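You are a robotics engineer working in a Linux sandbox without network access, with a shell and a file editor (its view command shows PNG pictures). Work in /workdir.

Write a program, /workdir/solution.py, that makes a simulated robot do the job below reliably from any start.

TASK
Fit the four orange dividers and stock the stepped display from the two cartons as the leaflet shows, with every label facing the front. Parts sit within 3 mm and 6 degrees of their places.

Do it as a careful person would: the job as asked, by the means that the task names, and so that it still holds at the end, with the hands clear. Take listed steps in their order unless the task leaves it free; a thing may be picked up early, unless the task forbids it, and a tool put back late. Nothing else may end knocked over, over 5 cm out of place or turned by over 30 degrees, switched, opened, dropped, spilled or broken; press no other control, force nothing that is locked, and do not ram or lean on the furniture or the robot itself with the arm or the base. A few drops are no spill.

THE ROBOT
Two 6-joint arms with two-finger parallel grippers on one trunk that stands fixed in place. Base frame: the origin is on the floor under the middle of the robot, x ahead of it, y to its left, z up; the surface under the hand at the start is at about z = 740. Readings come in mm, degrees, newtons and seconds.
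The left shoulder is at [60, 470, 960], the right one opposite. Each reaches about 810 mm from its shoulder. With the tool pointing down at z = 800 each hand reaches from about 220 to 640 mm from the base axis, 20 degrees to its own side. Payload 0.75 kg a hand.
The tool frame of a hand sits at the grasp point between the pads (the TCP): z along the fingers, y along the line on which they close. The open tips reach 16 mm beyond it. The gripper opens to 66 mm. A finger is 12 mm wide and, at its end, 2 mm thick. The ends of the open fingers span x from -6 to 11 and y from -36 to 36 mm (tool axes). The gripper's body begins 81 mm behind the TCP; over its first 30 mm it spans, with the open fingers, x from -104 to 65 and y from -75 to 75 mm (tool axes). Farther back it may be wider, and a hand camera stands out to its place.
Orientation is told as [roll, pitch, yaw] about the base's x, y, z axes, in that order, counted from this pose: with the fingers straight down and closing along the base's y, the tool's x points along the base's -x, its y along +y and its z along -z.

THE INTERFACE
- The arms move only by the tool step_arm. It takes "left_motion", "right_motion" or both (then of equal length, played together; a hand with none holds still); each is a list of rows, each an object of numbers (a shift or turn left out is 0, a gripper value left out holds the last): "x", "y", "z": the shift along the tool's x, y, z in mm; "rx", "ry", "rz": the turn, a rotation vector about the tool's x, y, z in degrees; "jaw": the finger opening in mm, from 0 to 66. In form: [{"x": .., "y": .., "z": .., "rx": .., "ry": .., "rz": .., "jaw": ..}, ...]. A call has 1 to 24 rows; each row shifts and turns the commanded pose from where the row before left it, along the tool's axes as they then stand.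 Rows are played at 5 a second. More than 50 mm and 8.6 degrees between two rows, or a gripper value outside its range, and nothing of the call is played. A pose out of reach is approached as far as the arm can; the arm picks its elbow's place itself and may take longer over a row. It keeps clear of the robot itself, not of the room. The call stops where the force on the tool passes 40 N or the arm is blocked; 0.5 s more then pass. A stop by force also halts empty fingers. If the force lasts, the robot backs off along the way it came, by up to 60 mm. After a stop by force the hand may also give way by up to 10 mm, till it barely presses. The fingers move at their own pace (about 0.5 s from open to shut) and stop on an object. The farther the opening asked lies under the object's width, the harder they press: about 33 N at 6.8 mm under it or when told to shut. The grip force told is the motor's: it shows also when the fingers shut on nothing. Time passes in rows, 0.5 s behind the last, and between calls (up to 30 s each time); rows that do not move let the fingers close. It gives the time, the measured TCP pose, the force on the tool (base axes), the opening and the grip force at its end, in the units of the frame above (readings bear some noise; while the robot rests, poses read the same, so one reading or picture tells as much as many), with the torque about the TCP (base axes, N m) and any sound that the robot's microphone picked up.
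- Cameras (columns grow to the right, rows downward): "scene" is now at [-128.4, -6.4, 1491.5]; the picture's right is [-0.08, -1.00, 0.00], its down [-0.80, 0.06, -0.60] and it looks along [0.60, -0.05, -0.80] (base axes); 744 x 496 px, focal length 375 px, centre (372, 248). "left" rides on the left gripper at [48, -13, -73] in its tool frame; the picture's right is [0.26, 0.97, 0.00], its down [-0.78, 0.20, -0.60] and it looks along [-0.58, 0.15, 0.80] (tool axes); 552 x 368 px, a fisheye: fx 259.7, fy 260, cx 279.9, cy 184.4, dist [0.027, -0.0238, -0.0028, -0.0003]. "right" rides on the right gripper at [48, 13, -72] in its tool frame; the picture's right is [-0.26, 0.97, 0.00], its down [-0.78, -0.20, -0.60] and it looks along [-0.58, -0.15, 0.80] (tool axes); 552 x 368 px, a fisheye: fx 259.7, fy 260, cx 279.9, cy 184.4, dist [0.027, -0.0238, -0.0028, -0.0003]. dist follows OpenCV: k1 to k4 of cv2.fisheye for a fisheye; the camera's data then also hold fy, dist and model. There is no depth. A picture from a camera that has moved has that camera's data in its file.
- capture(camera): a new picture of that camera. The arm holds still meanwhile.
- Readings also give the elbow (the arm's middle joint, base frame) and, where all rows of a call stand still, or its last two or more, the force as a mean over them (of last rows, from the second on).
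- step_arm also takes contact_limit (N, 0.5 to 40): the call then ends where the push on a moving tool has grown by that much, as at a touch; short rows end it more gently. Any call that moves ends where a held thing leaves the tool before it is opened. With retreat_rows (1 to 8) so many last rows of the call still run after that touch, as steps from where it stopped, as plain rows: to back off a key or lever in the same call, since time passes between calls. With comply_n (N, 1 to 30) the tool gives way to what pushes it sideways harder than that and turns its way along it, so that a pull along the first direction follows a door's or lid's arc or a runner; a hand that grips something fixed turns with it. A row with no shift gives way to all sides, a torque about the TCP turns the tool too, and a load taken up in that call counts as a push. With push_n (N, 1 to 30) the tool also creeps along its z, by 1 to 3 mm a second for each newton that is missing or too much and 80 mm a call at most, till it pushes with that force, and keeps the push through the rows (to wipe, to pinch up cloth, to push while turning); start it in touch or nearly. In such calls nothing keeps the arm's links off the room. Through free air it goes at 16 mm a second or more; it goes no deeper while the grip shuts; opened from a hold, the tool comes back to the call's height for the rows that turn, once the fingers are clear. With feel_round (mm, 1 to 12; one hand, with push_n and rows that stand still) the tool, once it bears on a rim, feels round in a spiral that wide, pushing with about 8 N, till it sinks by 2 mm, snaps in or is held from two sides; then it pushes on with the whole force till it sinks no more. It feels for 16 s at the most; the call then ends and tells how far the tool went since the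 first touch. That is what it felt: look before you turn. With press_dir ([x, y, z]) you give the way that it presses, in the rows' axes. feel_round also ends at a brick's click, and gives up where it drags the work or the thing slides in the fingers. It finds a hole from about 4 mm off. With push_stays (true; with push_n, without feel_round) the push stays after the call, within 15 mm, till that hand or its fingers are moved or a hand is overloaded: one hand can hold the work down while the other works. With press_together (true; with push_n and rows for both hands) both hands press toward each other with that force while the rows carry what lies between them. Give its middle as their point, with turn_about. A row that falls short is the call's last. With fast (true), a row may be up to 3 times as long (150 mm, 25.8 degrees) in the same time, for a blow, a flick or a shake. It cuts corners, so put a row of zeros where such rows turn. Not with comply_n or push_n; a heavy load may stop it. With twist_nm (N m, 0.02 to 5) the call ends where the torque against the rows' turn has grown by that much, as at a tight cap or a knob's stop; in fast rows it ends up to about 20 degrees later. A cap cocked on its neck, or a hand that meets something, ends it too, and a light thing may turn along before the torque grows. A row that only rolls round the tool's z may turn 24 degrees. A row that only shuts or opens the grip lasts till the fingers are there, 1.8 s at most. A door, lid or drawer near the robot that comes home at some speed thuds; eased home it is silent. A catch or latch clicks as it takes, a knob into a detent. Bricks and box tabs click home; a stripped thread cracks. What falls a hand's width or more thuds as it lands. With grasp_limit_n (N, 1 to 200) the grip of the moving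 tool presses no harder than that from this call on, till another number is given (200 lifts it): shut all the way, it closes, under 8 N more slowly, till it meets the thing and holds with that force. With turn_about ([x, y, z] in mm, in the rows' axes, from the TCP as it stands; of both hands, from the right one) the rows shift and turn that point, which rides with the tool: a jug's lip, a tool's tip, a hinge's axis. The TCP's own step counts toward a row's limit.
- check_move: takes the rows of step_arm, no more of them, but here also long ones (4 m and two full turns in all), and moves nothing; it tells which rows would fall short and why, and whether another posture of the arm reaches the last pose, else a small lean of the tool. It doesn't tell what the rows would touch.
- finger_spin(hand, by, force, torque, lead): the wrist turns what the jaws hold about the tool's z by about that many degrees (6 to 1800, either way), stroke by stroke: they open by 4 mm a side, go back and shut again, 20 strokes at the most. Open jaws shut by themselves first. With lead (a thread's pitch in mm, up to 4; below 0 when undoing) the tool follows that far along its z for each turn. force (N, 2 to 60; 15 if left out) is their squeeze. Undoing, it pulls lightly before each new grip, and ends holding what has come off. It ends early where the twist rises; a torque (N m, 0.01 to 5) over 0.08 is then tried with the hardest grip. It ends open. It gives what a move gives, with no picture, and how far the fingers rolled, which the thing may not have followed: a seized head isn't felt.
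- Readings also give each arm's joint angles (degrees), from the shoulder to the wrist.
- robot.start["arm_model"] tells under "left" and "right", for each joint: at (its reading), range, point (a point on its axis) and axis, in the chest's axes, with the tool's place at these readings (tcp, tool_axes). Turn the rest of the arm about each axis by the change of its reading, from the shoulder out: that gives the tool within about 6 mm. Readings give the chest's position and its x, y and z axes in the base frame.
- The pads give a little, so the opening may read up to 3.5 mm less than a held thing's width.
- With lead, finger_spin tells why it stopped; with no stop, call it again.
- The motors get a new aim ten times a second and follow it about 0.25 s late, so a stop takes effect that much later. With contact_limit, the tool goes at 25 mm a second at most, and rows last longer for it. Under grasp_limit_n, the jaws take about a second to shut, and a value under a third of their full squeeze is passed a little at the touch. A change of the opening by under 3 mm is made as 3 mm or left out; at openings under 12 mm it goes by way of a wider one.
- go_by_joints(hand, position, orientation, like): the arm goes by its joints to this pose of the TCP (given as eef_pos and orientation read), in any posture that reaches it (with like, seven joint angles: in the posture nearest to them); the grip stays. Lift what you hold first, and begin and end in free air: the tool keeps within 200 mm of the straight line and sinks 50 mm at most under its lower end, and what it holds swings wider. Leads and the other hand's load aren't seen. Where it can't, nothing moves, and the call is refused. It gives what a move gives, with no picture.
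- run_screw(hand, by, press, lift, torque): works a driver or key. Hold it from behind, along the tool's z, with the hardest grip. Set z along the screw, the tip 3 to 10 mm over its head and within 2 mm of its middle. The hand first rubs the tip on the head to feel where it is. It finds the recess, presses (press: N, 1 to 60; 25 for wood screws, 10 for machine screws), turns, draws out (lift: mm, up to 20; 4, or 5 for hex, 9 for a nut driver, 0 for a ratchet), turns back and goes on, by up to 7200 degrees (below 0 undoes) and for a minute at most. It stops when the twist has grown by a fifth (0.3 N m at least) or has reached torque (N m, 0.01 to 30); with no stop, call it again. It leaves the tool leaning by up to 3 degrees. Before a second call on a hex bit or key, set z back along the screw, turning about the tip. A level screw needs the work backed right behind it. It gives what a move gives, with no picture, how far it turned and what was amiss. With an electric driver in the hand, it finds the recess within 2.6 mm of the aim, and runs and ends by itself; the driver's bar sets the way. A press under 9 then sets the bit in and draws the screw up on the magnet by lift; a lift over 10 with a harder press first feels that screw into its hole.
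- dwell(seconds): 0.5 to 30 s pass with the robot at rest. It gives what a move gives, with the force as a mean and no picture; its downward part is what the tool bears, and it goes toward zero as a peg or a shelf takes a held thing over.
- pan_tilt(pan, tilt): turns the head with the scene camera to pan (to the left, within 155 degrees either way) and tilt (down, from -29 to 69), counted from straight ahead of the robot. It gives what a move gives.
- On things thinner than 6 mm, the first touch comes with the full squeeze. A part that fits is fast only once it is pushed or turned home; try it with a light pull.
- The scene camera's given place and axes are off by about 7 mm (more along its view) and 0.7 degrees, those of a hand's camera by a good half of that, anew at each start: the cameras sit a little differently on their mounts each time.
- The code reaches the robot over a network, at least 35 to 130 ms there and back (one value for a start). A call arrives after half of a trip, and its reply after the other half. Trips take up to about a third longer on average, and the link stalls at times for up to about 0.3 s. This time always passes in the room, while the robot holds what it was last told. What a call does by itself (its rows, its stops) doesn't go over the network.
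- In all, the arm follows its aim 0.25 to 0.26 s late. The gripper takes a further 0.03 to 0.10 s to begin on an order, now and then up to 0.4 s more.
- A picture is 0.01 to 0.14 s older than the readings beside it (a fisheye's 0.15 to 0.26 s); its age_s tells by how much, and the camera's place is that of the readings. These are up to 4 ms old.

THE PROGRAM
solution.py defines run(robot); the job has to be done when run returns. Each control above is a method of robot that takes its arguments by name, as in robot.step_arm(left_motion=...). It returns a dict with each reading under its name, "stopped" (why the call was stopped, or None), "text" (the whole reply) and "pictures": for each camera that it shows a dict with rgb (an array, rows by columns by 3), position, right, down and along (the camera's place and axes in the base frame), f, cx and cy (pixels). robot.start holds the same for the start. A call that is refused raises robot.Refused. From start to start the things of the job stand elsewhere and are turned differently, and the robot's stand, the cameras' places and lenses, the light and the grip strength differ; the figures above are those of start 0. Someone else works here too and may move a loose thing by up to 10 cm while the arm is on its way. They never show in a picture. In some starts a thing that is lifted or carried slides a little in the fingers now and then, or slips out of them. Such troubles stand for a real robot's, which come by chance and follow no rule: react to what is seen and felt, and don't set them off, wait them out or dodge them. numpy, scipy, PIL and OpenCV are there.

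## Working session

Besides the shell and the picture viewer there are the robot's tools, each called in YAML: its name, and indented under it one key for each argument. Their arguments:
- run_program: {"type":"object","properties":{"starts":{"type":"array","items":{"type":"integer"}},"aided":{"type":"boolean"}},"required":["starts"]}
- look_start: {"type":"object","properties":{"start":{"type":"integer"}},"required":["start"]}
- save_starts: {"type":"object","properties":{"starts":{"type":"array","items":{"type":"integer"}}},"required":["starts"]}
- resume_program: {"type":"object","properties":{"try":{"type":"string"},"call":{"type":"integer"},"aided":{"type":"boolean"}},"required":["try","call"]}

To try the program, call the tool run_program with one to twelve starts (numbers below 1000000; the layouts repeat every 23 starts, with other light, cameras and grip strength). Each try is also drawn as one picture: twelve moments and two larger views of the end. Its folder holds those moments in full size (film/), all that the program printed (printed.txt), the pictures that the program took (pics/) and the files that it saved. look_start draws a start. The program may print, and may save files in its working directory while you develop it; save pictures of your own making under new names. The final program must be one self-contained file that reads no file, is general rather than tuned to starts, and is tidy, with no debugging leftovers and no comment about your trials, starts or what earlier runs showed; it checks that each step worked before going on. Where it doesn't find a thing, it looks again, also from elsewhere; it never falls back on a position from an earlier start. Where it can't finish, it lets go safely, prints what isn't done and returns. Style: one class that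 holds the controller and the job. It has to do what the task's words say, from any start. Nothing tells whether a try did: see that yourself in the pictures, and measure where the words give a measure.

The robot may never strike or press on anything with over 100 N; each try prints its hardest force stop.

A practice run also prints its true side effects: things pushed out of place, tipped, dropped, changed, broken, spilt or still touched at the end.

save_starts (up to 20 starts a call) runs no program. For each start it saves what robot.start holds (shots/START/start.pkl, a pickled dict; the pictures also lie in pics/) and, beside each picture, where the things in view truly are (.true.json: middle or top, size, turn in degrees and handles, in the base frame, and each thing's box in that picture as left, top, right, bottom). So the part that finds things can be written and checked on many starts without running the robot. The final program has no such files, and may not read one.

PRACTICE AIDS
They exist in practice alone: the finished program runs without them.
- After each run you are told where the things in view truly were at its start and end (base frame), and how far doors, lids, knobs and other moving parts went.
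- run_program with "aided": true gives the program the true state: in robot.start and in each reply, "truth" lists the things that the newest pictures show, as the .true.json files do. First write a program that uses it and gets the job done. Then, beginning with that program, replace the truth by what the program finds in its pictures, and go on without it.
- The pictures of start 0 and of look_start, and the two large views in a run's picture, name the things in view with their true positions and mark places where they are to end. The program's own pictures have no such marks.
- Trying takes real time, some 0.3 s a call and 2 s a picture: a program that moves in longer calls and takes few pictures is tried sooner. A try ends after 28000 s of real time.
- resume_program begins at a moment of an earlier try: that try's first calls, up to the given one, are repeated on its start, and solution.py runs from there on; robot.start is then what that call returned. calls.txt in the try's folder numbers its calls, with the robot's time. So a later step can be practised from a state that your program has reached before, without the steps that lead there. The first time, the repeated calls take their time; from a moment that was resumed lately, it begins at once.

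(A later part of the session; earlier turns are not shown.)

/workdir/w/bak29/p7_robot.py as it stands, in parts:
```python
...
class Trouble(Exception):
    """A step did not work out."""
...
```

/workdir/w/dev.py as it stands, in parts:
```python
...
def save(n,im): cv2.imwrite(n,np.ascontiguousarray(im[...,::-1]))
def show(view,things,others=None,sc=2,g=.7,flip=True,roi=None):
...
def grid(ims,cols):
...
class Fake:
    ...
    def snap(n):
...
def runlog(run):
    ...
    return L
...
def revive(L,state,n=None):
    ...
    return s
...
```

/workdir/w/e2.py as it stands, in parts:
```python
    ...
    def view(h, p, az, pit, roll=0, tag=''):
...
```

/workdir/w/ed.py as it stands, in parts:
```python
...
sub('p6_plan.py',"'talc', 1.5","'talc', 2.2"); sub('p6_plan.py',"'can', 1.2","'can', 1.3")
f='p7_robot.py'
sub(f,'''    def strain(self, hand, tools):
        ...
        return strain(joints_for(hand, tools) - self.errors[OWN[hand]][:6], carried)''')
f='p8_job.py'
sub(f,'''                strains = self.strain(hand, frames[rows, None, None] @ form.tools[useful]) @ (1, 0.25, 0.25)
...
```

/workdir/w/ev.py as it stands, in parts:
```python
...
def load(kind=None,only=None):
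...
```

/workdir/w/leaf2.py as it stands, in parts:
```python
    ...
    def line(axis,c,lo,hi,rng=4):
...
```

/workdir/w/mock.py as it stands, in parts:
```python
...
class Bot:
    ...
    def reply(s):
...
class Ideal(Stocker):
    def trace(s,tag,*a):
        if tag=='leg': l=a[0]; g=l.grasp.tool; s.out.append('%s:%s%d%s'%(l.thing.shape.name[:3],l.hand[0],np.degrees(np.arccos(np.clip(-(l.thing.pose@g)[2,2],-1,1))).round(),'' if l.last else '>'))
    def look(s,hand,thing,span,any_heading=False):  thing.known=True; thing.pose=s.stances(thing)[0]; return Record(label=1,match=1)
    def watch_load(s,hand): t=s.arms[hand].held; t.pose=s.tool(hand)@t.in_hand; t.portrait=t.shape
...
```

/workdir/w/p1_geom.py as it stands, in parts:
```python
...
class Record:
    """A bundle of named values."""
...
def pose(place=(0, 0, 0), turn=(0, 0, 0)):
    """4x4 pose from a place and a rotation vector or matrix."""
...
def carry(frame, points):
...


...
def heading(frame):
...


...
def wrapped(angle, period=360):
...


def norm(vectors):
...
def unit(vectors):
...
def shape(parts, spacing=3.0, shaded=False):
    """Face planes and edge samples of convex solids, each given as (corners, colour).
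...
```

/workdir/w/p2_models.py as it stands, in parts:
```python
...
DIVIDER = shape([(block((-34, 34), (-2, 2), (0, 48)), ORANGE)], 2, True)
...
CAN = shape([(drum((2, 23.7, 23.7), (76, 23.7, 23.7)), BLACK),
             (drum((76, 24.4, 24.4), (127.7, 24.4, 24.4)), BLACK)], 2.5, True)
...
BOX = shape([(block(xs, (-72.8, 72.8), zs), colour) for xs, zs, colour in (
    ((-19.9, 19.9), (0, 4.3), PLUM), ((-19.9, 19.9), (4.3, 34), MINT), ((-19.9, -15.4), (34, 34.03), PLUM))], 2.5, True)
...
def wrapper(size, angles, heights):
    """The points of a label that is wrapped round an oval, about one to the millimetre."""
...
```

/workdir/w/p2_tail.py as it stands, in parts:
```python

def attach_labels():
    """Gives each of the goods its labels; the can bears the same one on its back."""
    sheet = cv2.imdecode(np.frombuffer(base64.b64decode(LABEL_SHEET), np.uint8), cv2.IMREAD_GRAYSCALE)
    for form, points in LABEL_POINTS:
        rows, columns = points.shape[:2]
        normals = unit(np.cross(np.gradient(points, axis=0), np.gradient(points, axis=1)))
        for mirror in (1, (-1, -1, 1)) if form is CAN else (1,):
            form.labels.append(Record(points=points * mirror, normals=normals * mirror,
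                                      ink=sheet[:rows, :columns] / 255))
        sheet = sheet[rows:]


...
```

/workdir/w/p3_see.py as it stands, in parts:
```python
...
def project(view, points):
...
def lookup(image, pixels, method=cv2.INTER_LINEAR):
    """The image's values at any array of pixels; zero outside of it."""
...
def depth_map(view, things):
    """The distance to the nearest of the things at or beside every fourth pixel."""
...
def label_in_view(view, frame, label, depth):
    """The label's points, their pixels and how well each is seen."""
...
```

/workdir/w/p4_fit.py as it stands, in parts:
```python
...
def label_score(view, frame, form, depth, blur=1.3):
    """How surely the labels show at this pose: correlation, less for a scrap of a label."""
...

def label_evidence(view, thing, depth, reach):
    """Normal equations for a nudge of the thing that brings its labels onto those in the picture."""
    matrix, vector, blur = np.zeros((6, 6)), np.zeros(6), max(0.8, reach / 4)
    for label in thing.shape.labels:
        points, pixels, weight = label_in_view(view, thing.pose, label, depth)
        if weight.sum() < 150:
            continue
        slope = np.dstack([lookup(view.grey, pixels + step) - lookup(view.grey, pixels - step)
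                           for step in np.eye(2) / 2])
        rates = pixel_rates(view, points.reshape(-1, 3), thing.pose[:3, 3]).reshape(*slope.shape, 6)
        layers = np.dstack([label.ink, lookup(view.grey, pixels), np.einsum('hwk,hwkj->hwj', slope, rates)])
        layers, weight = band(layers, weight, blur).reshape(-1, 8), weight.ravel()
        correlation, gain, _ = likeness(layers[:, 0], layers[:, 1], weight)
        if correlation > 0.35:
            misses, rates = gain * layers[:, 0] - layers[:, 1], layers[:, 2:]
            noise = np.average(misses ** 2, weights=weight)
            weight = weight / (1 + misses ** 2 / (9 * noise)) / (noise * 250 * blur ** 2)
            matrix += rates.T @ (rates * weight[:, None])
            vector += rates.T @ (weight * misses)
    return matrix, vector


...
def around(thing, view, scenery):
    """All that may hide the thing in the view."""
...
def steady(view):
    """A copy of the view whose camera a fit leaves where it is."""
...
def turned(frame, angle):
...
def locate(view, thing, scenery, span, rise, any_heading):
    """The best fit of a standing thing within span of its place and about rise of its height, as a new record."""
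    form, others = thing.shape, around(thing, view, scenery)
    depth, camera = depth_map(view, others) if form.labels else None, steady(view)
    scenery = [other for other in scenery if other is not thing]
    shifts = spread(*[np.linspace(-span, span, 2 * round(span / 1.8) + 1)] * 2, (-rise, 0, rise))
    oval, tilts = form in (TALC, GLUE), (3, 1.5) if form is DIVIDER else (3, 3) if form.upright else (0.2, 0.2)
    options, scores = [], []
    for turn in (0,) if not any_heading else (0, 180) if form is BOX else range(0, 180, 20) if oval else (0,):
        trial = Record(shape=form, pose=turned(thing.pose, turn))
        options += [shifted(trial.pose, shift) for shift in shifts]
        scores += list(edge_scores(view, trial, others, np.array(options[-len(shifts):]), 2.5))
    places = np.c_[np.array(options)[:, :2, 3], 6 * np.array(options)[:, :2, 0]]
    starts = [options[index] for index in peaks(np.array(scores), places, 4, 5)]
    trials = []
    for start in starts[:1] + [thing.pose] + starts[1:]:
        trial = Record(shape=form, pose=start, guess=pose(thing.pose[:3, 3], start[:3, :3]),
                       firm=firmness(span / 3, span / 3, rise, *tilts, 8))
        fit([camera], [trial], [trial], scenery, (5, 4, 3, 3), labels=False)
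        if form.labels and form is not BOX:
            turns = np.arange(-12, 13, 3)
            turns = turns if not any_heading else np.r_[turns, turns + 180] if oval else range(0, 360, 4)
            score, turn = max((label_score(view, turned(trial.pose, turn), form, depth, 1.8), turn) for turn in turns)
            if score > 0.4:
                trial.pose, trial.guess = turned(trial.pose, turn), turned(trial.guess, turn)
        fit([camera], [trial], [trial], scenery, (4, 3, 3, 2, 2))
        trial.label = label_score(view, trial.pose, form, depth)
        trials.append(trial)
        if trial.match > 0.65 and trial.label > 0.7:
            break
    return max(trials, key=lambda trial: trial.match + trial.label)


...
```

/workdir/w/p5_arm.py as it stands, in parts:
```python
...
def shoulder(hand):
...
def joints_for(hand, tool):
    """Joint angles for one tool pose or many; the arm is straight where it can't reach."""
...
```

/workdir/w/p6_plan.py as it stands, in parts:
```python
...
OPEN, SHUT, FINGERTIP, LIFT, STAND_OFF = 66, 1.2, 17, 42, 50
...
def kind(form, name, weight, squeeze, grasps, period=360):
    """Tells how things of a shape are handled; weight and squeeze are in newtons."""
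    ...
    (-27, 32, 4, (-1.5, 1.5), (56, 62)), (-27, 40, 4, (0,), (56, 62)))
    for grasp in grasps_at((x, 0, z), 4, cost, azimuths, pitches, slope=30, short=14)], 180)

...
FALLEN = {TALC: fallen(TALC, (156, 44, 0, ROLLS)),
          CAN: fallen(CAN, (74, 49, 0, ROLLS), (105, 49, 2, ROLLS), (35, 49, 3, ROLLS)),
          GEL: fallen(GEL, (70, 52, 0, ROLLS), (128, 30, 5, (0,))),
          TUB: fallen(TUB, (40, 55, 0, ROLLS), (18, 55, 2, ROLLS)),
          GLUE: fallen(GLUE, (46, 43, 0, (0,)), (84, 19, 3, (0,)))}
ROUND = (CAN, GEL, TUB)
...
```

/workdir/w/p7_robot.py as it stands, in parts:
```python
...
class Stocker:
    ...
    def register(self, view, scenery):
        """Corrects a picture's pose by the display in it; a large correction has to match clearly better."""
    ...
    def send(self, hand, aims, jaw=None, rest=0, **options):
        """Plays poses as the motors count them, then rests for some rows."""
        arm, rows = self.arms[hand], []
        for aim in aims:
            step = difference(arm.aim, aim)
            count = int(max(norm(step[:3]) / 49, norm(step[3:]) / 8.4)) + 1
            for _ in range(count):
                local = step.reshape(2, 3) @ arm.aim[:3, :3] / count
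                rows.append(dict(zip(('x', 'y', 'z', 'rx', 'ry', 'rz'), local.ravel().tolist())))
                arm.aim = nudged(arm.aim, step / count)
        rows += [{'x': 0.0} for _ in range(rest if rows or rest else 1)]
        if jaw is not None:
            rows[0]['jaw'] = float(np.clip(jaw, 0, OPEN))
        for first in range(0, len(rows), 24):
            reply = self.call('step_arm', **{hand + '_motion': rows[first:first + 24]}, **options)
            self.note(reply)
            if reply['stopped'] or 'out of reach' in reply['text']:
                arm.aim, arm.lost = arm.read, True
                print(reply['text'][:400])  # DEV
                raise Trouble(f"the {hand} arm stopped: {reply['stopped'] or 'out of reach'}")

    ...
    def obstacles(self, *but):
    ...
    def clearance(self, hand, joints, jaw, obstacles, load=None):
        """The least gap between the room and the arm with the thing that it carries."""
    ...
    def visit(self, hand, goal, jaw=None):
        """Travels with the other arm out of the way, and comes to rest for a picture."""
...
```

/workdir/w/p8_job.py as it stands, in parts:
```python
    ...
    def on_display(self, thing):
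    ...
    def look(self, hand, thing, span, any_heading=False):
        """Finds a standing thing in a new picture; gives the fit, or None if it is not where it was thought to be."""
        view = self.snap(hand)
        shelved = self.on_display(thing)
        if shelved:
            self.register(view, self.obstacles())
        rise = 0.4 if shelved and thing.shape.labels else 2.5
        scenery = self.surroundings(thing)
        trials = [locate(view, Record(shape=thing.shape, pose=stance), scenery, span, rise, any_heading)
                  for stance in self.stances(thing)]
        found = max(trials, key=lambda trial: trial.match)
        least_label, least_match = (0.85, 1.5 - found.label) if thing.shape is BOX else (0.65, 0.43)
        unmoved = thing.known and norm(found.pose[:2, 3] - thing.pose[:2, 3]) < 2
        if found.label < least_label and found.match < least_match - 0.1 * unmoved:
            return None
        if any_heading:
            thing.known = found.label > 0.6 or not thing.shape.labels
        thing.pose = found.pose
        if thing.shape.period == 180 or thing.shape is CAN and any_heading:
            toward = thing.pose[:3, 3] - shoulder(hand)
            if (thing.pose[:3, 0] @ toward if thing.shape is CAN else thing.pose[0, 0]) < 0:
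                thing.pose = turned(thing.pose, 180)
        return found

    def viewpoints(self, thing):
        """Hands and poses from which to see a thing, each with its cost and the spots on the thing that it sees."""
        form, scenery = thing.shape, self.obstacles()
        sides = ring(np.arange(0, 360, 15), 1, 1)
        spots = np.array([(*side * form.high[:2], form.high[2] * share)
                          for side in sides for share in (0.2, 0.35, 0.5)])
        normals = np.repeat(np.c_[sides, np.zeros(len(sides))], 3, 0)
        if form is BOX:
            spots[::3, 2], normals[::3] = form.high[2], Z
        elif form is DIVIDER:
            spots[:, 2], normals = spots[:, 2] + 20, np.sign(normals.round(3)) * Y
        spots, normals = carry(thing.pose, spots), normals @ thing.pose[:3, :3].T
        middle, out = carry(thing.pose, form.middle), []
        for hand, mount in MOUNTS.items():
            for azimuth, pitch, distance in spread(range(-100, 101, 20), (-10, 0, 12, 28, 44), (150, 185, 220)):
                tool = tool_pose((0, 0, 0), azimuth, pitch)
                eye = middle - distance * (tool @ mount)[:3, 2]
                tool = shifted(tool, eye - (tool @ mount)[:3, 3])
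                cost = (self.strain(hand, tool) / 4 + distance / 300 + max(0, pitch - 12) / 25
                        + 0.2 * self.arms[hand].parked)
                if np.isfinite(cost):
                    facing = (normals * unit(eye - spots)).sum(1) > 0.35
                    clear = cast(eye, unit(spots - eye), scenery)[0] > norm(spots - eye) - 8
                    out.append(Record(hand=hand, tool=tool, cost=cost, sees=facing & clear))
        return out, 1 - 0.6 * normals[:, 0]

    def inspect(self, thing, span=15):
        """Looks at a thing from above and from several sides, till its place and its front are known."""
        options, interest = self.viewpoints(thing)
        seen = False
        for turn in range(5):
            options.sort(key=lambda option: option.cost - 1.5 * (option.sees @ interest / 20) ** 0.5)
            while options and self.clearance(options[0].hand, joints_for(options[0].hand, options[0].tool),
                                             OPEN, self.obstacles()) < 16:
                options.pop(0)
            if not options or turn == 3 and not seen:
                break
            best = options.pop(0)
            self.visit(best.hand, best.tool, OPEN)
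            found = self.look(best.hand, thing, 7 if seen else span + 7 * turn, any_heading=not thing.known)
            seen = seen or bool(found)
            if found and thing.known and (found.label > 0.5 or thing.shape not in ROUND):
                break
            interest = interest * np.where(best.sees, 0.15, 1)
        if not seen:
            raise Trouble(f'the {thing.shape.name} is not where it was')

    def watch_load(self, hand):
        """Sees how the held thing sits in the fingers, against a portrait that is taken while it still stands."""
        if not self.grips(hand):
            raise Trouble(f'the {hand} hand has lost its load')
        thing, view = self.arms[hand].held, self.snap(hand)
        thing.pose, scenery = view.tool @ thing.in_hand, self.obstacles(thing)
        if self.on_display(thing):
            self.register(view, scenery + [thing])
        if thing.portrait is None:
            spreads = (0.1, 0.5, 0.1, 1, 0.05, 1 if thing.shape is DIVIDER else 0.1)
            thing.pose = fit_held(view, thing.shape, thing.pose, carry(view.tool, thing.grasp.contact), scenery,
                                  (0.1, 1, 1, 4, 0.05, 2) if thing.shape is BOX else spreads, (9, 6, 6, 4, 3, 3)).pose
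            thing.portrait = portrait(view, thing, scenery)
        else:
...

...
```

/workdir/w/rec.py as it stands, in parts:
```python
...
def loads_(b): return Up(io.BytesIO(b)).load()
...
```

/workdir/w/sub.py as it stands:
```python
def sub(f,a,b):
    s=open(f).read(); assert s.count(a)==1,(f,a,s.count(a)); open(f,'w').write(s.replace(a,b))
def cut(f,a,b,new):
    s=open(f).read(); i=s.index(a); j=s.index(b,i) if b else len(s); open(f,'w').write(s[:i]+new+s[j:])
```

View /workdir/w/a.png

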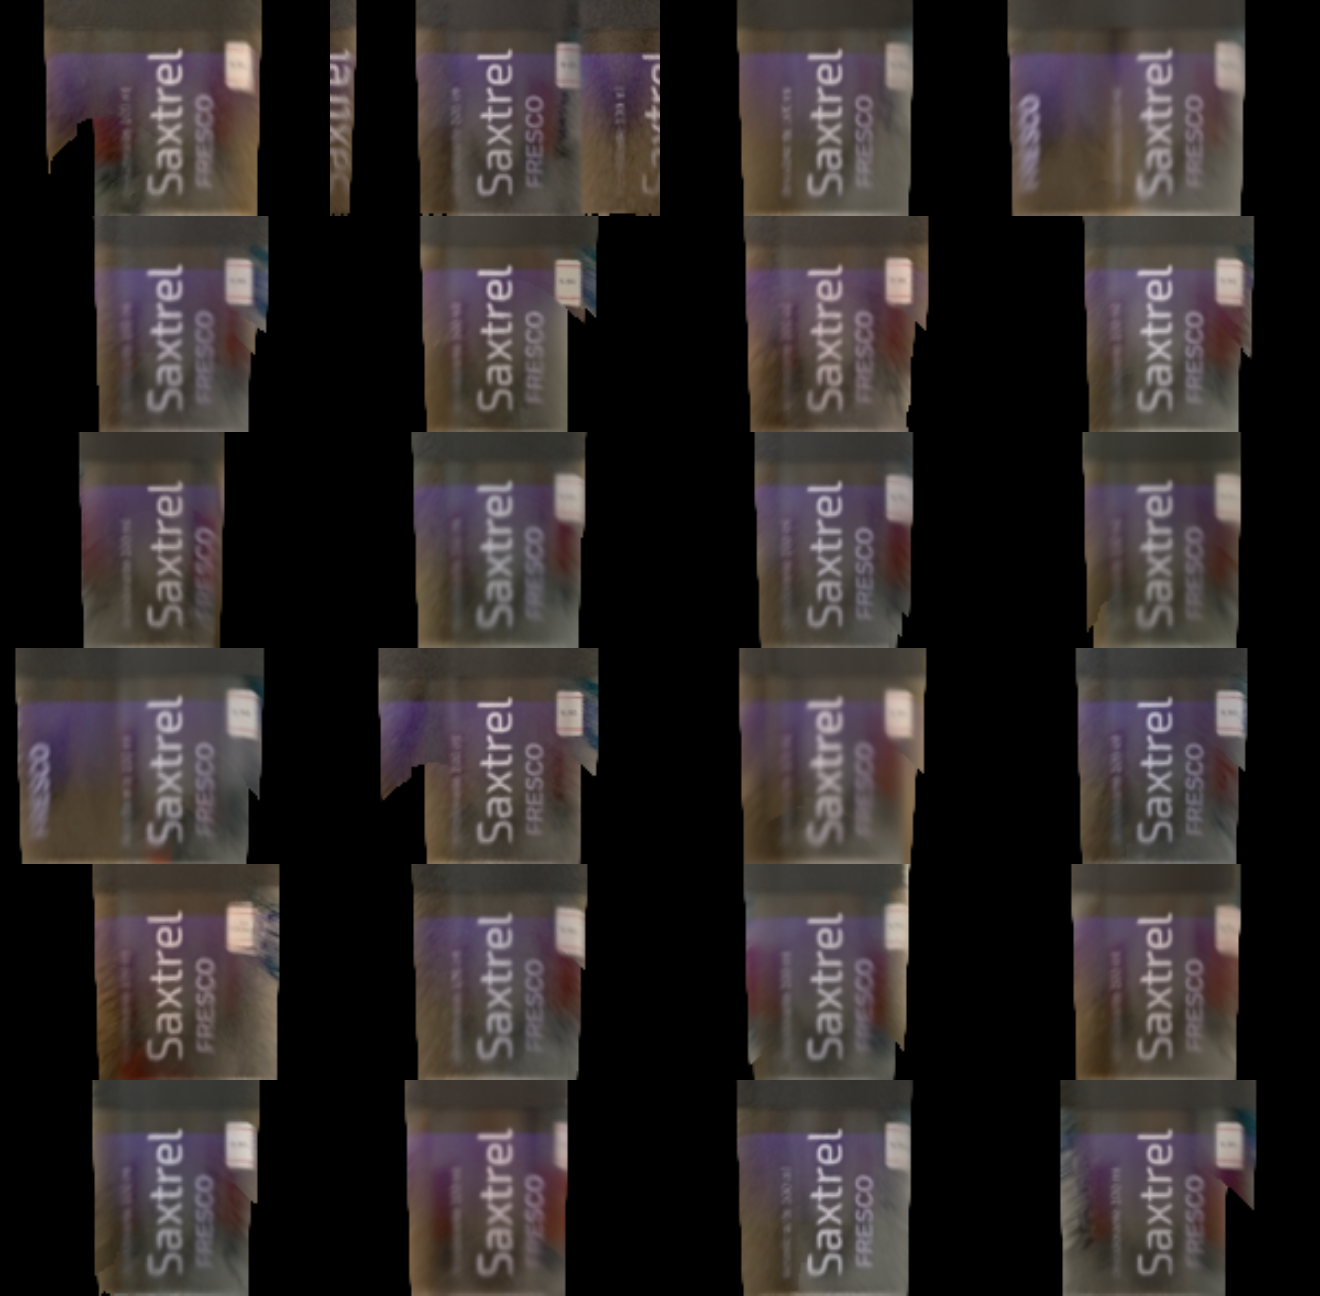

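```bash
cd /workdir/w; export OMP_NUM_THREADS=1 OPENBLAS_NUM_THREADS=1; cat > cn2.py <<'E'
import pickle, numpy as np
D=pickle.load(open('cn.pkl','rb')); n=D[0][4].shape[1]; ang=np.linspace(-180,180,n); z=np.arange(100,2,-1)
out={80:[],-100:[]}
for run,k,sc,im,w in D:
    g=np.log(im.astype(float).mean(2)*220+15); w=w.astype(float)
    for a in out:
        c=(ang>a-10)&(ang<a+10); r=(z>=62)&(z<=77); u=(z>=86)&(z<=99)
        ww=w[np.ix_(r,c)]; wu=w[np.ix_(u,c)]
        if ww.mean()>.15 and wu.mean()>.15: out[a].append((ww.mean(),np.average(g[np.ix_(r,c)],weights=ww)-np.average(g[np.ix_(u,c)],weights=wu),run[-3:],k))
for a in out:
    for lo,hi in((.15,.3),(.3,.5),(.5,.8),(.8,1.1)):
        v=sorted((round(x[1],2),x[2],x[3]) for x in out[a] if lo<=x[0]<hi)
        print(a,lo,len(v),v[:4],v[-3:], np.median([x[0] for x in v]) if v else '')
E
python3 cn2.py
```

```text
80 0.15 23 [(np.float64(1.11), '238', 471), (np.float64(1.13), '238', 493), (np.float64(1.14), '468', 229), (np.float64(1.17), '464', 317)] [(np.float64(1.24), '463', 305), (np.float64(1.28), '238', 357), (np.float64(1.28), '468', 192)] 1.19
80 0.3 6 [(np.float64(1.17), '462', 339), (np.float64(1.2), '482', 304), (np.float64(1.25), '242', 390), (np.float64(1.26), '474', 235)] [(np.float64(1.26), '474', 235), (np.float64(1.34), '250', 277), (np.float64(1.36), '462', 271)] 1.255
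80 0.5 55 [(np.float64(0.9), '236', 649), (np.float64(0.92), '474', 641), (np.float64(1.0), '461', 568), (np.float64(1.02), '242', 665)] [(np.float64(1.41), '238', 615), (np.float64(1.47), '236', 199), (np.float64(1.47), '236', 239)] 1.16
80 0.8 22 [(np.float64(1.03), '235', 651), (np.float64(1.09), '464', 573), (np.float64(1.16), '462', 755), (np.float64(1.2), '475', 336)] [(np.float64(1.38), '461', 277), (np.float64(1.41), '474', 255), (np.float64(1.51), '243', 207)] 1.29
-100 0.15 1 [(np.float64(0.46), '251', 651)] [(np.float64(0.46), '251', 651)] 0.46
-100 0.3 0 [] [] 
-100 0.5 0 [] [] 
-100 0.8 5 [(np.float64(0.26), '235', 185), (np.float64(0.26), '461', 178), (np.float64(0.3), '461', 225), (np.float64(0.35), '230', 300)] [(np.float64(0.3), '461', 225), (np.float64(0.35), '230', 300), (np.float64(0.42), '464', 313)] 0.3
```

```bash
cd /workdir/w; export OMP_NUM_THREADS=1 OPENBLAS_NUM_THREADS=1; mkdir -p bak31; cp p[1-8]_*.py bak31/; cat > t.py <<'E'
from sub import *
sub('p2_tail.py','''attach_labels()
''','''attach_labels()
''') if False else None
s=open('p2_tail.py').read()
open('p2_tail.py','w').write(s.rstrip('\n')+'''
# The price sticker that tells the can's front from its back, and the piece of the cap above it.
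STICKER = [Record(points=points, normals=unit(points * [1, 1, 0]))
           for points in (wrapper((23.8, 23.8), (70, 90), heights) for heights in ((61, 77), (85, 99)))]
''')
sub('p4_fit.py','''def label_evidence(''','''def best_turn(view, frame, form, depth, turns):
    """The best score of the labels for any of these turns about the thing's own axis, and that turn."""
    return max((label_score(view, turned(frame, turn), form, depth, 1.8), turn) for turn in turns)


def sticker_side(view, can, scenery):
    """1 if the can's sticker is on the side where its pose puts it, -1 if on the other, 0 if neither side shows."""
    depth = depth_map(view, around(can, view, scenery))
    for side, turn in ((1, 0), (-1, 180)):
        pieces = [label_in_view(view, turned(can.pose, turn), piece, depth)[1:] for piece in STICKER]
        if min(weight.mean() for _, weight in pieces) > 0.2:
            spot, cap = (np.average(lookup(view.grey, pixels), weights=weight) for pixels, weight in pieces)
            return side if spot > cap + 0.7 else -side
    return 0


def label_evidence(''')
sub('p4_fit.py','''    depth, camera = depth_map(view, others) if form.labels else None, steady(view)
''','''    depth, camera = depth_map(view, others) if form is not DIVIDER else None, steady(view)
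''')
sub('p4_fit.py','''    for turn in (0,) if not any_heading else (0, 180) if form is BOX else range(0, 180, 20) if oval else (0,):
''','''    headings = (0, 180) if form is BOX or form.upright else range(0, 180, 20) if oval else (0,)
    for turn in headings if any_heading else (0,):
''')
sub('p4_fit.py','''            score, turn = max((label_score(view, turned(trial.pose, turn), form, depth, 1.8), turn) for turn in turns)
''','''            score, turn = best_turn(view, trial.pose, form, depth, turns)
''')
sub('p4_fit.py','''        trial.label = label_score(view, trial.pose, form, depth)
        trials.append(trial)
''','''        trial.label = label_score(view, trial.pose, form, depth)
        if form.upright:
            trial.label = best_turn(view, trial.pose @ form.own, form.upright, depth, range(0, 360, 4))[0]
        trials.append(trial)
''')
sub('p8_job.py','''            thing.known = found.label > 0.6 or not thing.shape.labels
        thing.pose = found.pose
        if thing.shape.period == 180 or thing.shape is CAN and any_heading:
            toward = thing.pose[:3, 3] - shoulder(hand)
            if (thing.pose[:3, 0] @ toward if thing.shape is CAN else thing.pose[0, 0]) < 0:
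                thing.pose = turned(thing.pose, 180)
        return found
''','''            thing.known = found.label > 0.6 or thing.shape is DIVIDER
        found.side = sticker_side(view, found, self.obstacles(thing)) if thing.shape is CAN and found.label > 0.5 else 0
        two_faced = thing.shape is DIVIDER or thing.shape is CAN and any_heading and not found.side
        away = X if thing.shape is DIVIDER else found.pose[:3, 3] - shoulder(hand)
        thing.pose = turned(found.pose, 180 * (found.side < 0 or two_faced and found.pose[:3, 0] @ away < 0))
        return found
''')
E
python3 t.py; cat p2_tail.py; grep -n "period" p*.py rec.py dry.py
```

```text
def attach_labels():
    """Gives each of the goods its labels; the can bears the same one on its back."""
    sheet = cv2.imdecode(np.frombuffer(base64.b64decode(LABEL_SHEET), np.uint8), cv2.IMREAD_GRAYSCALE)
    for form, points in LABEL_POINTS:
        rows, columns = points.shape[:2]
        normals = unit(np.cross(np.gradient(points, axis=0), np.gradient(points, axis=1)))
        for mirror in (1, (-1, -1, 1)) if form is CAN else (1,):
            form.labels.append(Record(points=points * mirror, normals=normals * mirror,
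                                      ink=sheet[:rows, :columns] / 255))
        sheet = sheet[rows:]


attach_labels()
# The price sticker that tells the can's front from its back, and the piece of the cap above it.
STICKER = [Record(points=points, normals=unit(points * [1, 1, 0]))
           for points in (wrapper((23.8, 23.8), (70, 90), heights) for heights in ((61, 77), (85, 99)))]
p1_geom.py:88:def wrapped(angle, period=360):
p1_geom.py:89:    return (angle + period / 2) % period - period / 2
p6_plan.py:29:def kind(form, name, weight, squeeze, grasps, period=360):
p6_plan.py:31:    form.name, form.weight, form.squeeze, form.grasps, form.period = name, weight, squeeze, grasps, period
rec.py:43:    return 'true-est %s yaw %.1f tilt %d z0 %d' % ((t.centre - mid).round(1), wrapped(heading(t.pose) - heading(frame), form.period), t.tilt, t.pose[2, 3])
```

```bash
cd /workdir/w; export OMP_NUM_THREADS=1 OPENBLAS_NUM_THREADS=1; cat > t.py <<'E'
import glob,re
for f in sorted(glob.glob('../runs/0[23][089]_*/trace.txt')):
    seq=[]
    for l in open(f).readlines()+['x']:
        m=re.match(r'\s+#(\d+) look (\w+) (\w+) m (\S+) l (\S+)',l)
        if m and (not seq or seq[-1][1]==m[2]): seq.append(m.groups()); continue
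        if len(seq)>=3 and seq[0][1]!='divider' and max(float(s[4]) for s in seq)<=.65: print(f.split('/')[2],seq[0][0],seq[0][1],' '.join('%s/%s'%(s[3],s[4]) for s in seq))
        seq=[m.groups()] if m else []
E
python3 t.py
```

```text
028_start248 648 tub 0.19/0.06 0.28/0.00 0.21/0.00
028_start248 677 tub 0.26/0.00 0.21/0.08 0.11/0.35
028_start248 706 tub 0.17/0.10 0.22/0.11 0.18/0.42
028_start248 735 tub 0.26/0.03 0.20/0.12 0.17/0.39
028_start248 764 glue 0.14/0.03 0.31/0.03 0.16/0.52
028_start248 791 glue 0.18/0.14 0.27/0.12 0.19/0.07
028_start248 819 glue 0.23/0.20 0.29/0.07 0.19/0.49
028_start248 848 glue 0.25/0.54 0.20/0.54 0.21/0.09
028_start248 877 glue 0.25/0.56 0.23/0.59 0.30/0.21
030_start469 288 can 0.37/0.00 0.35/0.00 0.43/0.00
030_start469 315 can 0.35/0.00 0.37/0.00 0.43/0.00
030_start469 339 can 0.33/0.00 0.36/0.00 0.35/0.00
030_start469 366 can 0.35/0.00 0.36/0.00 0.43/0.00
```

```bash
cd /workdir/w; for f in p[1-8]_*.py; do diff bak31/$f $f | head -70; done
```

```text
15a16,18
> # The price sticker that tells the can's front from its back, and the piece of the cap above it.
> STICKER = [Record(points=points, normals=unit(points * [1, 1, 0]))
>            for points in (wrapper((23.8, 23.8), (70, 90), heights) for heights in ((61, 77), (85, 99)))]
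43a44,59
> def best_turn(view, frame, form, depth, turns):
>     """The best score of the labels for any of these turns about the thing's own axis, and that turn."""
>     return max((label_score(view, turned(frame, turn), form, depth, 1.8), turn) for turn in turns)
> 
> 
> def sticker_side(view, can, scenery):
>     """1 if the can's sticker is on the side where its pose puts it, -1 if on the other, 0 if neither side shows."""
>     depth = depth_map(view, around(can, view, scenery))
>     for side, turn in ((1, 0), (-1, 180)):
>         pieces = [label_in_view(view, turned(can.pose, turn), piece, depth)[1:] for piece in STICKER]
>         if min(weight.mean() for _, weight in pieces) > 0.2:
>             spot, cap = (np.average(lookup(view.grey, pixels), weights=weight) for pixels, weight in pieces)
>             return side if spot > cap + 0.7 else -side
>     return 0
> 
> 
140c156
<     depth, camera = depth_map(view, others) if form.labels else None, steady(view)
---
>     depth, camera = depth_map(view, others) if form is not DIVIDER else None, steady(view)
145c161,162
<     for turn in (0,) if not any_heading else (0, 180) if form is BOX else range(0, 180, 20) if oval else (0,):
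---
>     headings = (0, 180) if form is BOX or form.upright else range(0, 180, 20) if oval else (0,)
>     for turn in headings if any_heading else (0,):
159c176
<             score, turn = max((label_score(view, turned(trial.pose, turn), form, depth, 1.8), turn) for turn in turns)
---
>             score, turn = best_turn(view, trial.pose, form, depth, turns)
163a181,182
>         if form.upright:
>             trial.label = best_turn(view, trial.pose @ form.own, form.upright, depth, range(0, 360, 4))[0]
40,45c40,44
<             thing.known = found.label > 0.6 or not thing.shape.labels
<         thing.pose = found.pose
<         if thing.shape.period == 180 or thing.shape is CAN and any_heading:
<             toward = thing.pose[:3, 3] - shoulder(hand)
<             if (thing.pose[:3, 0] @ toward if thing.shape is CAN else thing.pose[0, 0]) < 0:
<                 thing.pose = turned(thing.pose, 180)
---
>             thing.known = found.label > 0.6 or thing.shape is DIVIDER
>         found.side = sticker_side(view, found, self.obstacles(thing)) if thing.shape is CAN and found.label > 0.5 else 0
>         two_faced = thing.shape is DIVIDER or thing.shape is CAN and any_heading and not found.side
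>         away = X if thing.shape is DIVIDER else found.pose[:3, 3] - shoulder(hand)
>         thing.pose = turned(found.pose, 180 * (found.side < 0 or two_faced and found.pose[:3, 0] @ away < 0))
```

```bash
cd /workdir/w; export OMP_NUM_THREADS=1 OPENBLAS_NUM_THREADS=1; cat > t.py <<'E'
from sub import *
sub('p6_plan.py','def kind(form, name, weight, squeeze, grasps, period=360):','def kind(form, name, weight, squeeze, grasps):')
sub('p6_plan.py','form.name, form.weight, form.squeeze, form.grasps, form.period = name, weight, squeeze, grasps, period','form.name, form.weight, form.squeeze, form.grasps = name, weight, squeeze, grasps')
sub('p6_plan.py','slope=30, short=14)], 180)','slope=30, short=14)])')
sub('rec.py','form.period','180 if form is DIVIDER else 360')
sub('p8_job.py','''        return out, 1 - 0.6 * normals[:, 0]
''','''        return out, normals
''')
sub('p8_job.py','''"""Hands and poses from which to see a thing, each with its cost and the spots on the thing that it sees."""''',
'''"""Hands and poses from which to see a thing, each with its cost and the spots that it sees; their normals."""''')
cut('p8_job.py','    def inspect(self','    def watch_load(','''    def inspect(self, thing, span=15):
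        """Looks at a thing from above and from several sides, till its place and its front are known.

        A bottle's label that does not show is taken to be on the side that could not be seen.
        """
        options, normals = self.viewpoints(thing)
        interest, labels, sided = 1 - 0.6 * normals[:, 0], [], thing.known or thing.shape is not CAN
        for turn in range(5):
            options.sort(key=lambda option: option.cost - 1.5 * (option.sees @ interest / 20) ** 0.5)
            while options and self.clearance(options[0].hand, joints_for(options[0].hand, options[0].tool),
                                             OPEN, self.obstacles()) < 16:
                options.pop(0)
            if not options or turn == 3 and not labels:
                break
            best = options.pop(0)
            self.visit(best.hand, best.tool, OPEN)
            if found := self.look(best.hand, thing, 7 if labels else span + 7 * turn, any_heading=not thing.known):
                labels.append(found.label)
                sided = sided or found.side
                if thing.known and sided and (found.label > 0.5 or thing.shape not in ROUND):
                    return
            interest = interest * np.where(best.sees, 0.15, 1)
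        if not labels:
            raise Trouble(f'the {thing.shape.name} is not where it was')
        if not thing.known and thing.shape in FALLEN and max(labels) < 0.5:
            thing.pose = turned(thing.pose, 180 * (interest @ normals @ thing.pose[:3, 0] > 0))

''')
sub('p7_robot.py','''                raise Trouble(f"the {hand} arm stopped: {reply['stopped'] or 'out of reach'}")''',
'''                raise Trouble(f"the {hand} arm {(reply['stopped'] or 'does not reach so far').split(';')[0]}")''')
sub('mock.py','return Record(label=1,match=1)','return Record(label=1,match=1,side=1)')
E
python3 t.py; grep -n '.\{121,\}' p[1-8]_*.py | grep -v p2_sheet; cat > t2.py <<'E'
from dev import *
import collections
c=collections.Counter()
for d in sorted(glob.glob('../runs/0[23][0-9]_*/log.pkl')):
    L=pickle.load(open(d,'rb'))
    for k,a,r in L['log']:
        if k=='step_arm' and r['stopped']: c[r['stopped'][:200]]+=1
for k,v in c.most_common(): print(v,repr(k))
E
python3 t2.py
```

```text
p8_job.py:406:        """Rolls a fallen bottle away from the robot's base with the shut fingers, since they cannot get round it there."""
8 'stopped in row 6 (right hand): the held thing left the tool; the commanded pose is now the measured one'
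5 'stopped in row 6 (left hand): the held thing left the tool; the commanded pose is now the measured one'
2 'stopped in row 5 (right hand): the held thing left the tool; the commanded pose is now the measured one'
2 'stopped in row 4 (left hand): the held thing left the tool; the commanded pose is now the measured one'
2 'stopped in row 1 (left hand): the held thing left the tool; the commanded pose is now the measured one'
2 'stopped in row 3 (left hand): the force on the tool passed its limit at 40 N (the readings are from after the stop); the commanded pose is now the measured one'
1 'stopped in row 8 (right hand): the force on the tool passed its limit at 40 N (the readings are from after the stop); the commanded pose is now the measured one'
1 'stopped in row 1 (right hand): the held thing left the tool; the commanded pose is now the measured one'
1 'stopped in row 7 (right hand): the held thing left the tool; the commanded pose is now the measured one'
1 'stopped in row 5 (left hand): the held thing left the tool; the commanded pose is now the measured one'
1 'stopped in row 8 (right hand): the held thing left the tool; the commanded pose is now the measured one'
1 'stopped in row 24 (right hand): the held thing left the tool; the commanded pose is now the measured one'
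```

```bash
cd /workdir/w; export OMP_NUM_THREADS=1 OPENBLAS_NUM_THREADS=1; python3 - <<'E'
from sub import *
sub('p8_job.py',"""Rolls a fallen bottle away from the robot's base with the shut fingers, since they cannot get round it there.""","""Rolls a fallen bottle away from the robot's base with the shut fingers, as they cannot get round it there.""")
E
cat > lyl.py <<'E'
from dev import *
for d in sorted(glob.glob('../runs/02[4-9]_*/log.pkl')+glob.glob('../runs/03*/log.pkl')):
    run=d.split('/')[2]; L=runlog(run); cnt=0
    for k in L['looks']:
        if k['kind']!='look': continue
        try: s=revive(L,k['state'],k['n'])
        except Exception as e: break
        t=s.things[k['index']]
        if not t.shape.upright: continue
        cnt+=1
        if cnt>6: continue
        p0=t.pose; out=[]
        for flip in (0,180):
            t.pose=turned(p0,flip); t.known=False; t0=time.time(); f=s.look(k['hand'],t,15,True)
            out.append('%s'%(f and 'm %.2f l %.2f turn %4.0f d %.0f'%(f.match,f.label,wrapped(heading(t.pose)-heading(k['after'])),norm(t.pose[:3,3]-k['after'][:3,3]))))
        print(run,k['n'],t.shape.name,out,'%.0fs'%(time.time()-t0),flush=True)
E
python3 lyl.py
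```

```text
027_start118 649 tub ['m 0.70 l 0.65 turn   -0 d 0', 'm 0.70 l 0.65 turn   -0 d 0'] 1s
027_start118 652 tub ['m 0.66 l 0.68 turn    0 d 0', 'm 0.66 l 0.68 turn    0 d 0'] 1s
027_start118 670 tub ['m 0.69 l 0.27 turn   -0 d 0', 'm 0.69 l 0.27 turn   -0 d 0'] 1s
029_start248 649 tub ['m 0.71 l 0.63 turn    0 d 0', 'm 0.72 l 0.63 turn    0 d 0'] 2s
029_start248 652 tub ['m 0.72 l 0.59 turn    0 d 0', 'm 0.72 l 0.59 turn    0 d 0'] 2s
029_start248 671 tub ['m 0.67 l 0.68 turn   -0 d 0', 'm 0.67 l 0.68 turn   -0 d 0'] 1s
030_start469 264 can ['m 0.27 l 0.65 turn  179 d 7', 'm 0.27 l 0.65 turn  179 d 7'] 1s
030_start469 266 can ['m 0.36 l 0.77 turn  178 d 7', 'm 0.36 l 0.77 turn  178 d 7'] 1s
030_start469 268 can ['m 0.43 l 0.79 turn -179 d 3', 'm 0.43 l 0.79 turn -179 d 3'] 1s
030_start469 288 can ['m 0.37 l 0.75 turn    2 d 5', 'm 0.37 l 0.75 turn    2 d 5'] 1s
030_start469 290 can ['m 0.36 l 0.81 turn    3 d 6', 'm 0.36 l 0.81 turn    3 d 6'] 1s
030_start469 292 can ['m 0.43 l 0.62 turn   -0 d 0', 'm 0.43 l 0.62 turn   -0 d 0'] 1s
031_start469 300 can ['m 0.73 l 0.48 turn -180 d 4', 'm 0.73 l 0.48 turn -180 d 4'] 1s
031_start469 303 can ['m 0.69 l 0.47 turn -179 d 4', 'm 0.69 l 0.47 turn -179 d 4'] 1s
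031_start469 815 gel ['m 0.42 l 0.72 turn   -0 d 5', 'm 0.42 l 0.72 turn   -0 d 5'] 1s
031_start469 818 gel ['m 0.59 l 0.68 turn   -0 d 1', 'm 0.59 l 0.68 turn   -0 d 1'] 1s
```

```bash
cd /workdir/w; export OMP_NUM_THREADS=1 OPENBLAS_NUM_THREADS=1; cat > lyl2.py <<'E'
from dev import *
for run in ('027_start118','029','030_start469','031'):
    L=runlog(run); cnt=0
    for k in L['looks']:
        if k['kind']!='look': continue
        s=revive(L,k['state'],k['n']); t=s.things[k['index']]
        if not t.shape.upright: continue
        t.known=False; f=s.look(k['hand'],t,15,True)
        if not f: print(run,k['n'],'none'); continue
        v=s.snap(k['hand'])
        if s.on_display(t): s.register(v,s.obstacles())
        depth=depth_map(v,around(t,v,s.obstacles())); out=[]
        for flip in (0,180):
            out.append([round(best_turn(v,turned(t.pose,flip)@pose(X*dx)@t.shape.own,t.shape.upright,depth,range(0,360,4))[0],2) for dx in (-4,-2,0,2,4)])
        print(run,k['n'],t.shape.name,'m %.2f'%f.match,np.array(out[0]),np.array(out[1]),flush=True)
E
python3 lyl2.py
```

```text
027_start118 649 tub m 0.70 [0.41 0.55 0.65 0.64 0.52] [0.22 0.13 0.06 0.1  0.1 ]
027_start118 652 tub m 0.66 [0.34 0.53 0.68 0.57 0.26] [0.41 0.41 0.38 0.37 0.36]
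027_start118 670 tub m 0.69 [0.21 0.25 0.27 0.27 0.26] [0.27 0.15 0.17 0.14 0.22]
029 649 tub m 0.71 [0.21 0.39 0.63 0.68 0.5 ] [0.28 0.28 0.24 0.18 0.15]
029 652 tub m 0.72 [0.2  0.39 0.59 0.58 0.37] [0.23 0.31 0.32 0.27 0.21]
029 671 tub m 0.67 [0.28 0.56 0.68 0.51 0.18] [0.26 0.16 0.19 0.19 0.2 ]
030_start469 264 can m 0.27 [0.47 0.55 0.65 0.7  0.61] [0.24 0.24 0.23 0.23 0.23]
030_start469 266 can m 0.36 [0.56 0.67 0.77 0.75 0.61] [0.39 0.4  0.42 0.43 0.43]
030_start469 268 can m 0.43 [0.56 0.7  0.79 0.7  0.55] [0.39 0.39 0.38 0.39 0.39]
030_start469 288 can m 0.37 [0.55 0.63 0.75 0.79 0.68] [0.26 0.26 0.26 0.27 0.27]
030_start469 290 can m 0.36 [0.59 0.71 0.81 0.76 0.61] [0.41 0.42 0.44 0.45 0.46]
030_start469 292 can m 0.43 [0.47 0.55 0.62 0.58 0.48] [0.32 0.32 0.33 0.33 0.35]
030_start469 296 none
030_start469 315 can m 0.29 [0.51 0.59 0.7  0.75 0.66] [0.23 0.22 0.22 0.23 0.21]
030_start469 317 none
030_start469 319 can m 0.44 [0.56 0.69 0.78 0.7  0.54] [0.39 0.39 0.38 0.38 0.38]
030_start469 339 none
030_start469 341 can m 0.37 [0.6  0.72 0.82 0.78 0.63] [0.38 0.4  0.42 0.44 0.44]
030_start469 346 none
030_start469 366 can m 0.33 [0.53 0.6  0.72 0.77 0.67] [0.24 0.24 0.24 0.24 0.23]
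030_start469 368 can m 0.35 [0.61 0.75 0.83 0.74 0.58] [0.39 0.41 0.44 0.45 0.46]
030_start469 370 can m 0.42 [0.56 0.7  0.79 0.71 0.56] [0.37 0.38 0.38 0.4  0.4 ]
031 300 can m 0.73 [0.46 0.48 0.48 0.44 0.39] [0.32 0.31 0.33 0.39 0.44]
031 303 can m 0.69 [0.37 0.43 0.47 0.37 0.34] [0.29 0.28 0.32 0.38 0.43]
031 815 gel m 0.42 [0.29 0.54 0.72 0.66 0.4 ] [0.14 0.15 0.14 0.13 0.14]
031 818 gel m 0.59 [0.38 0.49 0.68 0.81 0.74] [0.26 0.25 0.23 0.21 0.19]
```

```bash
cd /workdir/w; export OMP_NUM_THREADS=1 OPENBLAS_NUM_THREADS=1; cat > cn3.py <<'E'
from dev import *
import collections
c=collections.Counter()
for d in sorted(glob.glob('../runs/030_*')):
    run=os.path.basename(d); L=runlog(run); line=[]
    for k in L['looks']:
        if k['kind']!='look': continue
        s=revive(L,k['state'],k['n']); t=s.things[k['index']]
        if t.shape is not CAN: continue
        f=s.look(k['hand'],t,*k['args'])
        if not f: line.append('x'); continue
        turn=abs(wrapped(heading(t.pose)-heading(k['after'])))
        line.append(('A' if k['args'][1] else '')+{0:'.',1:'+',-1:'-'}[f.side]+('!%d'%turn if turn>5 else ''))
    print(run,' '.join(line),flush=True)
E
python3 cn3.py
```

```text
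030_start461 A- + . . A+ + + . +
030_start462 A. A. + . + A. + . . . + .
030_start463 A-!180 A. . + + A. . . + .
030_start464 A. A. . . + A- + + + +
030_start468 A. A. A. . + + + . A. . + . +
030_start469 A. A. . A. + + + . .
030_start474 A. A. A+ + + . A. . + . +
030_start475 A. A. . + . . . A. . + . + + + . + . +
030_start476 A. A. . . . A. . . . . .
030_start477 A. . + . + . A- A. . . + . +
030_start479 A. A. . . A. + + . . A- A. + + . +
030_start482 A. A. . + . A. + + . +
```

```bash
cd /workdir/w; export OMP_NUM_THREADS=1 OPENBLAS_NUM_THREADS=1; cat > cn4.py <<'E'
from dev import *
L=runlog('030_start463'); ims=[]
for k in [k for k in L['looks'] if k['kind']=='look' and loads_(k['state'])['things'][k['index']].shape is CAN][:3]:
    s=revive(L,k['state'],k['n']); t=s.things[k['index']]; f=s.look(k['hand'],t,*k['args']); v=s.snap(k['hand'])
    depth=depth_map(v,around(f,v,s.obstacles(t))); im=show(v,[f],s.obstacles(t)+v.blockers,2,flip=False)
    for turn in (0,180):
        for p in STICKER:
            _,px,w=label_in_view(v,turned(f.pose,turn),p,depth); print(k['n'],f.label,f.side,turn,w.mean().round(2),w.sum() and np.average(lookup(v.grey,px),weights=w).round(2))
            for u in px[w>0][::3]: cv2.circle(im,tuple((u*2).round().astype(int).tolist()),1,(255,255,0),-1)
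    c=project(v,carry(t.pose,t.shape.middle))*2; x=int(np.clip(c[0]-220,0,1104-440)); y=int(np.clip(c[1]-260,0,736-520)); ims.append(np.ascontiguousarray(im[y:y+520,x:x+440][::-1,::-1]))
save('a.png',grid(ims,3))
E
python3 cn4.py
```

```text
280 0.506241 -1 0 1.0 3.78
280 0.506241 -1 0 1.0 3.49
280 0.506241 -1 180 0.0 0.0
280 0.506241 -1 180 0.0 0.0
283 0.78057 0 0 0.0 0.0
283 0.78057 0 0 0.0 0.0
283 0.78057 0 180 0.0 0.0
283 0.78057 0 180 0.0 0.0
286 0.22785294 0 0 0.0 0.0
286 0.22785294 0 0 0.0 0.0
286 0.22785294 0 180 0.93 4.13
286 0.22785294 0 180 1.0 3.8
```

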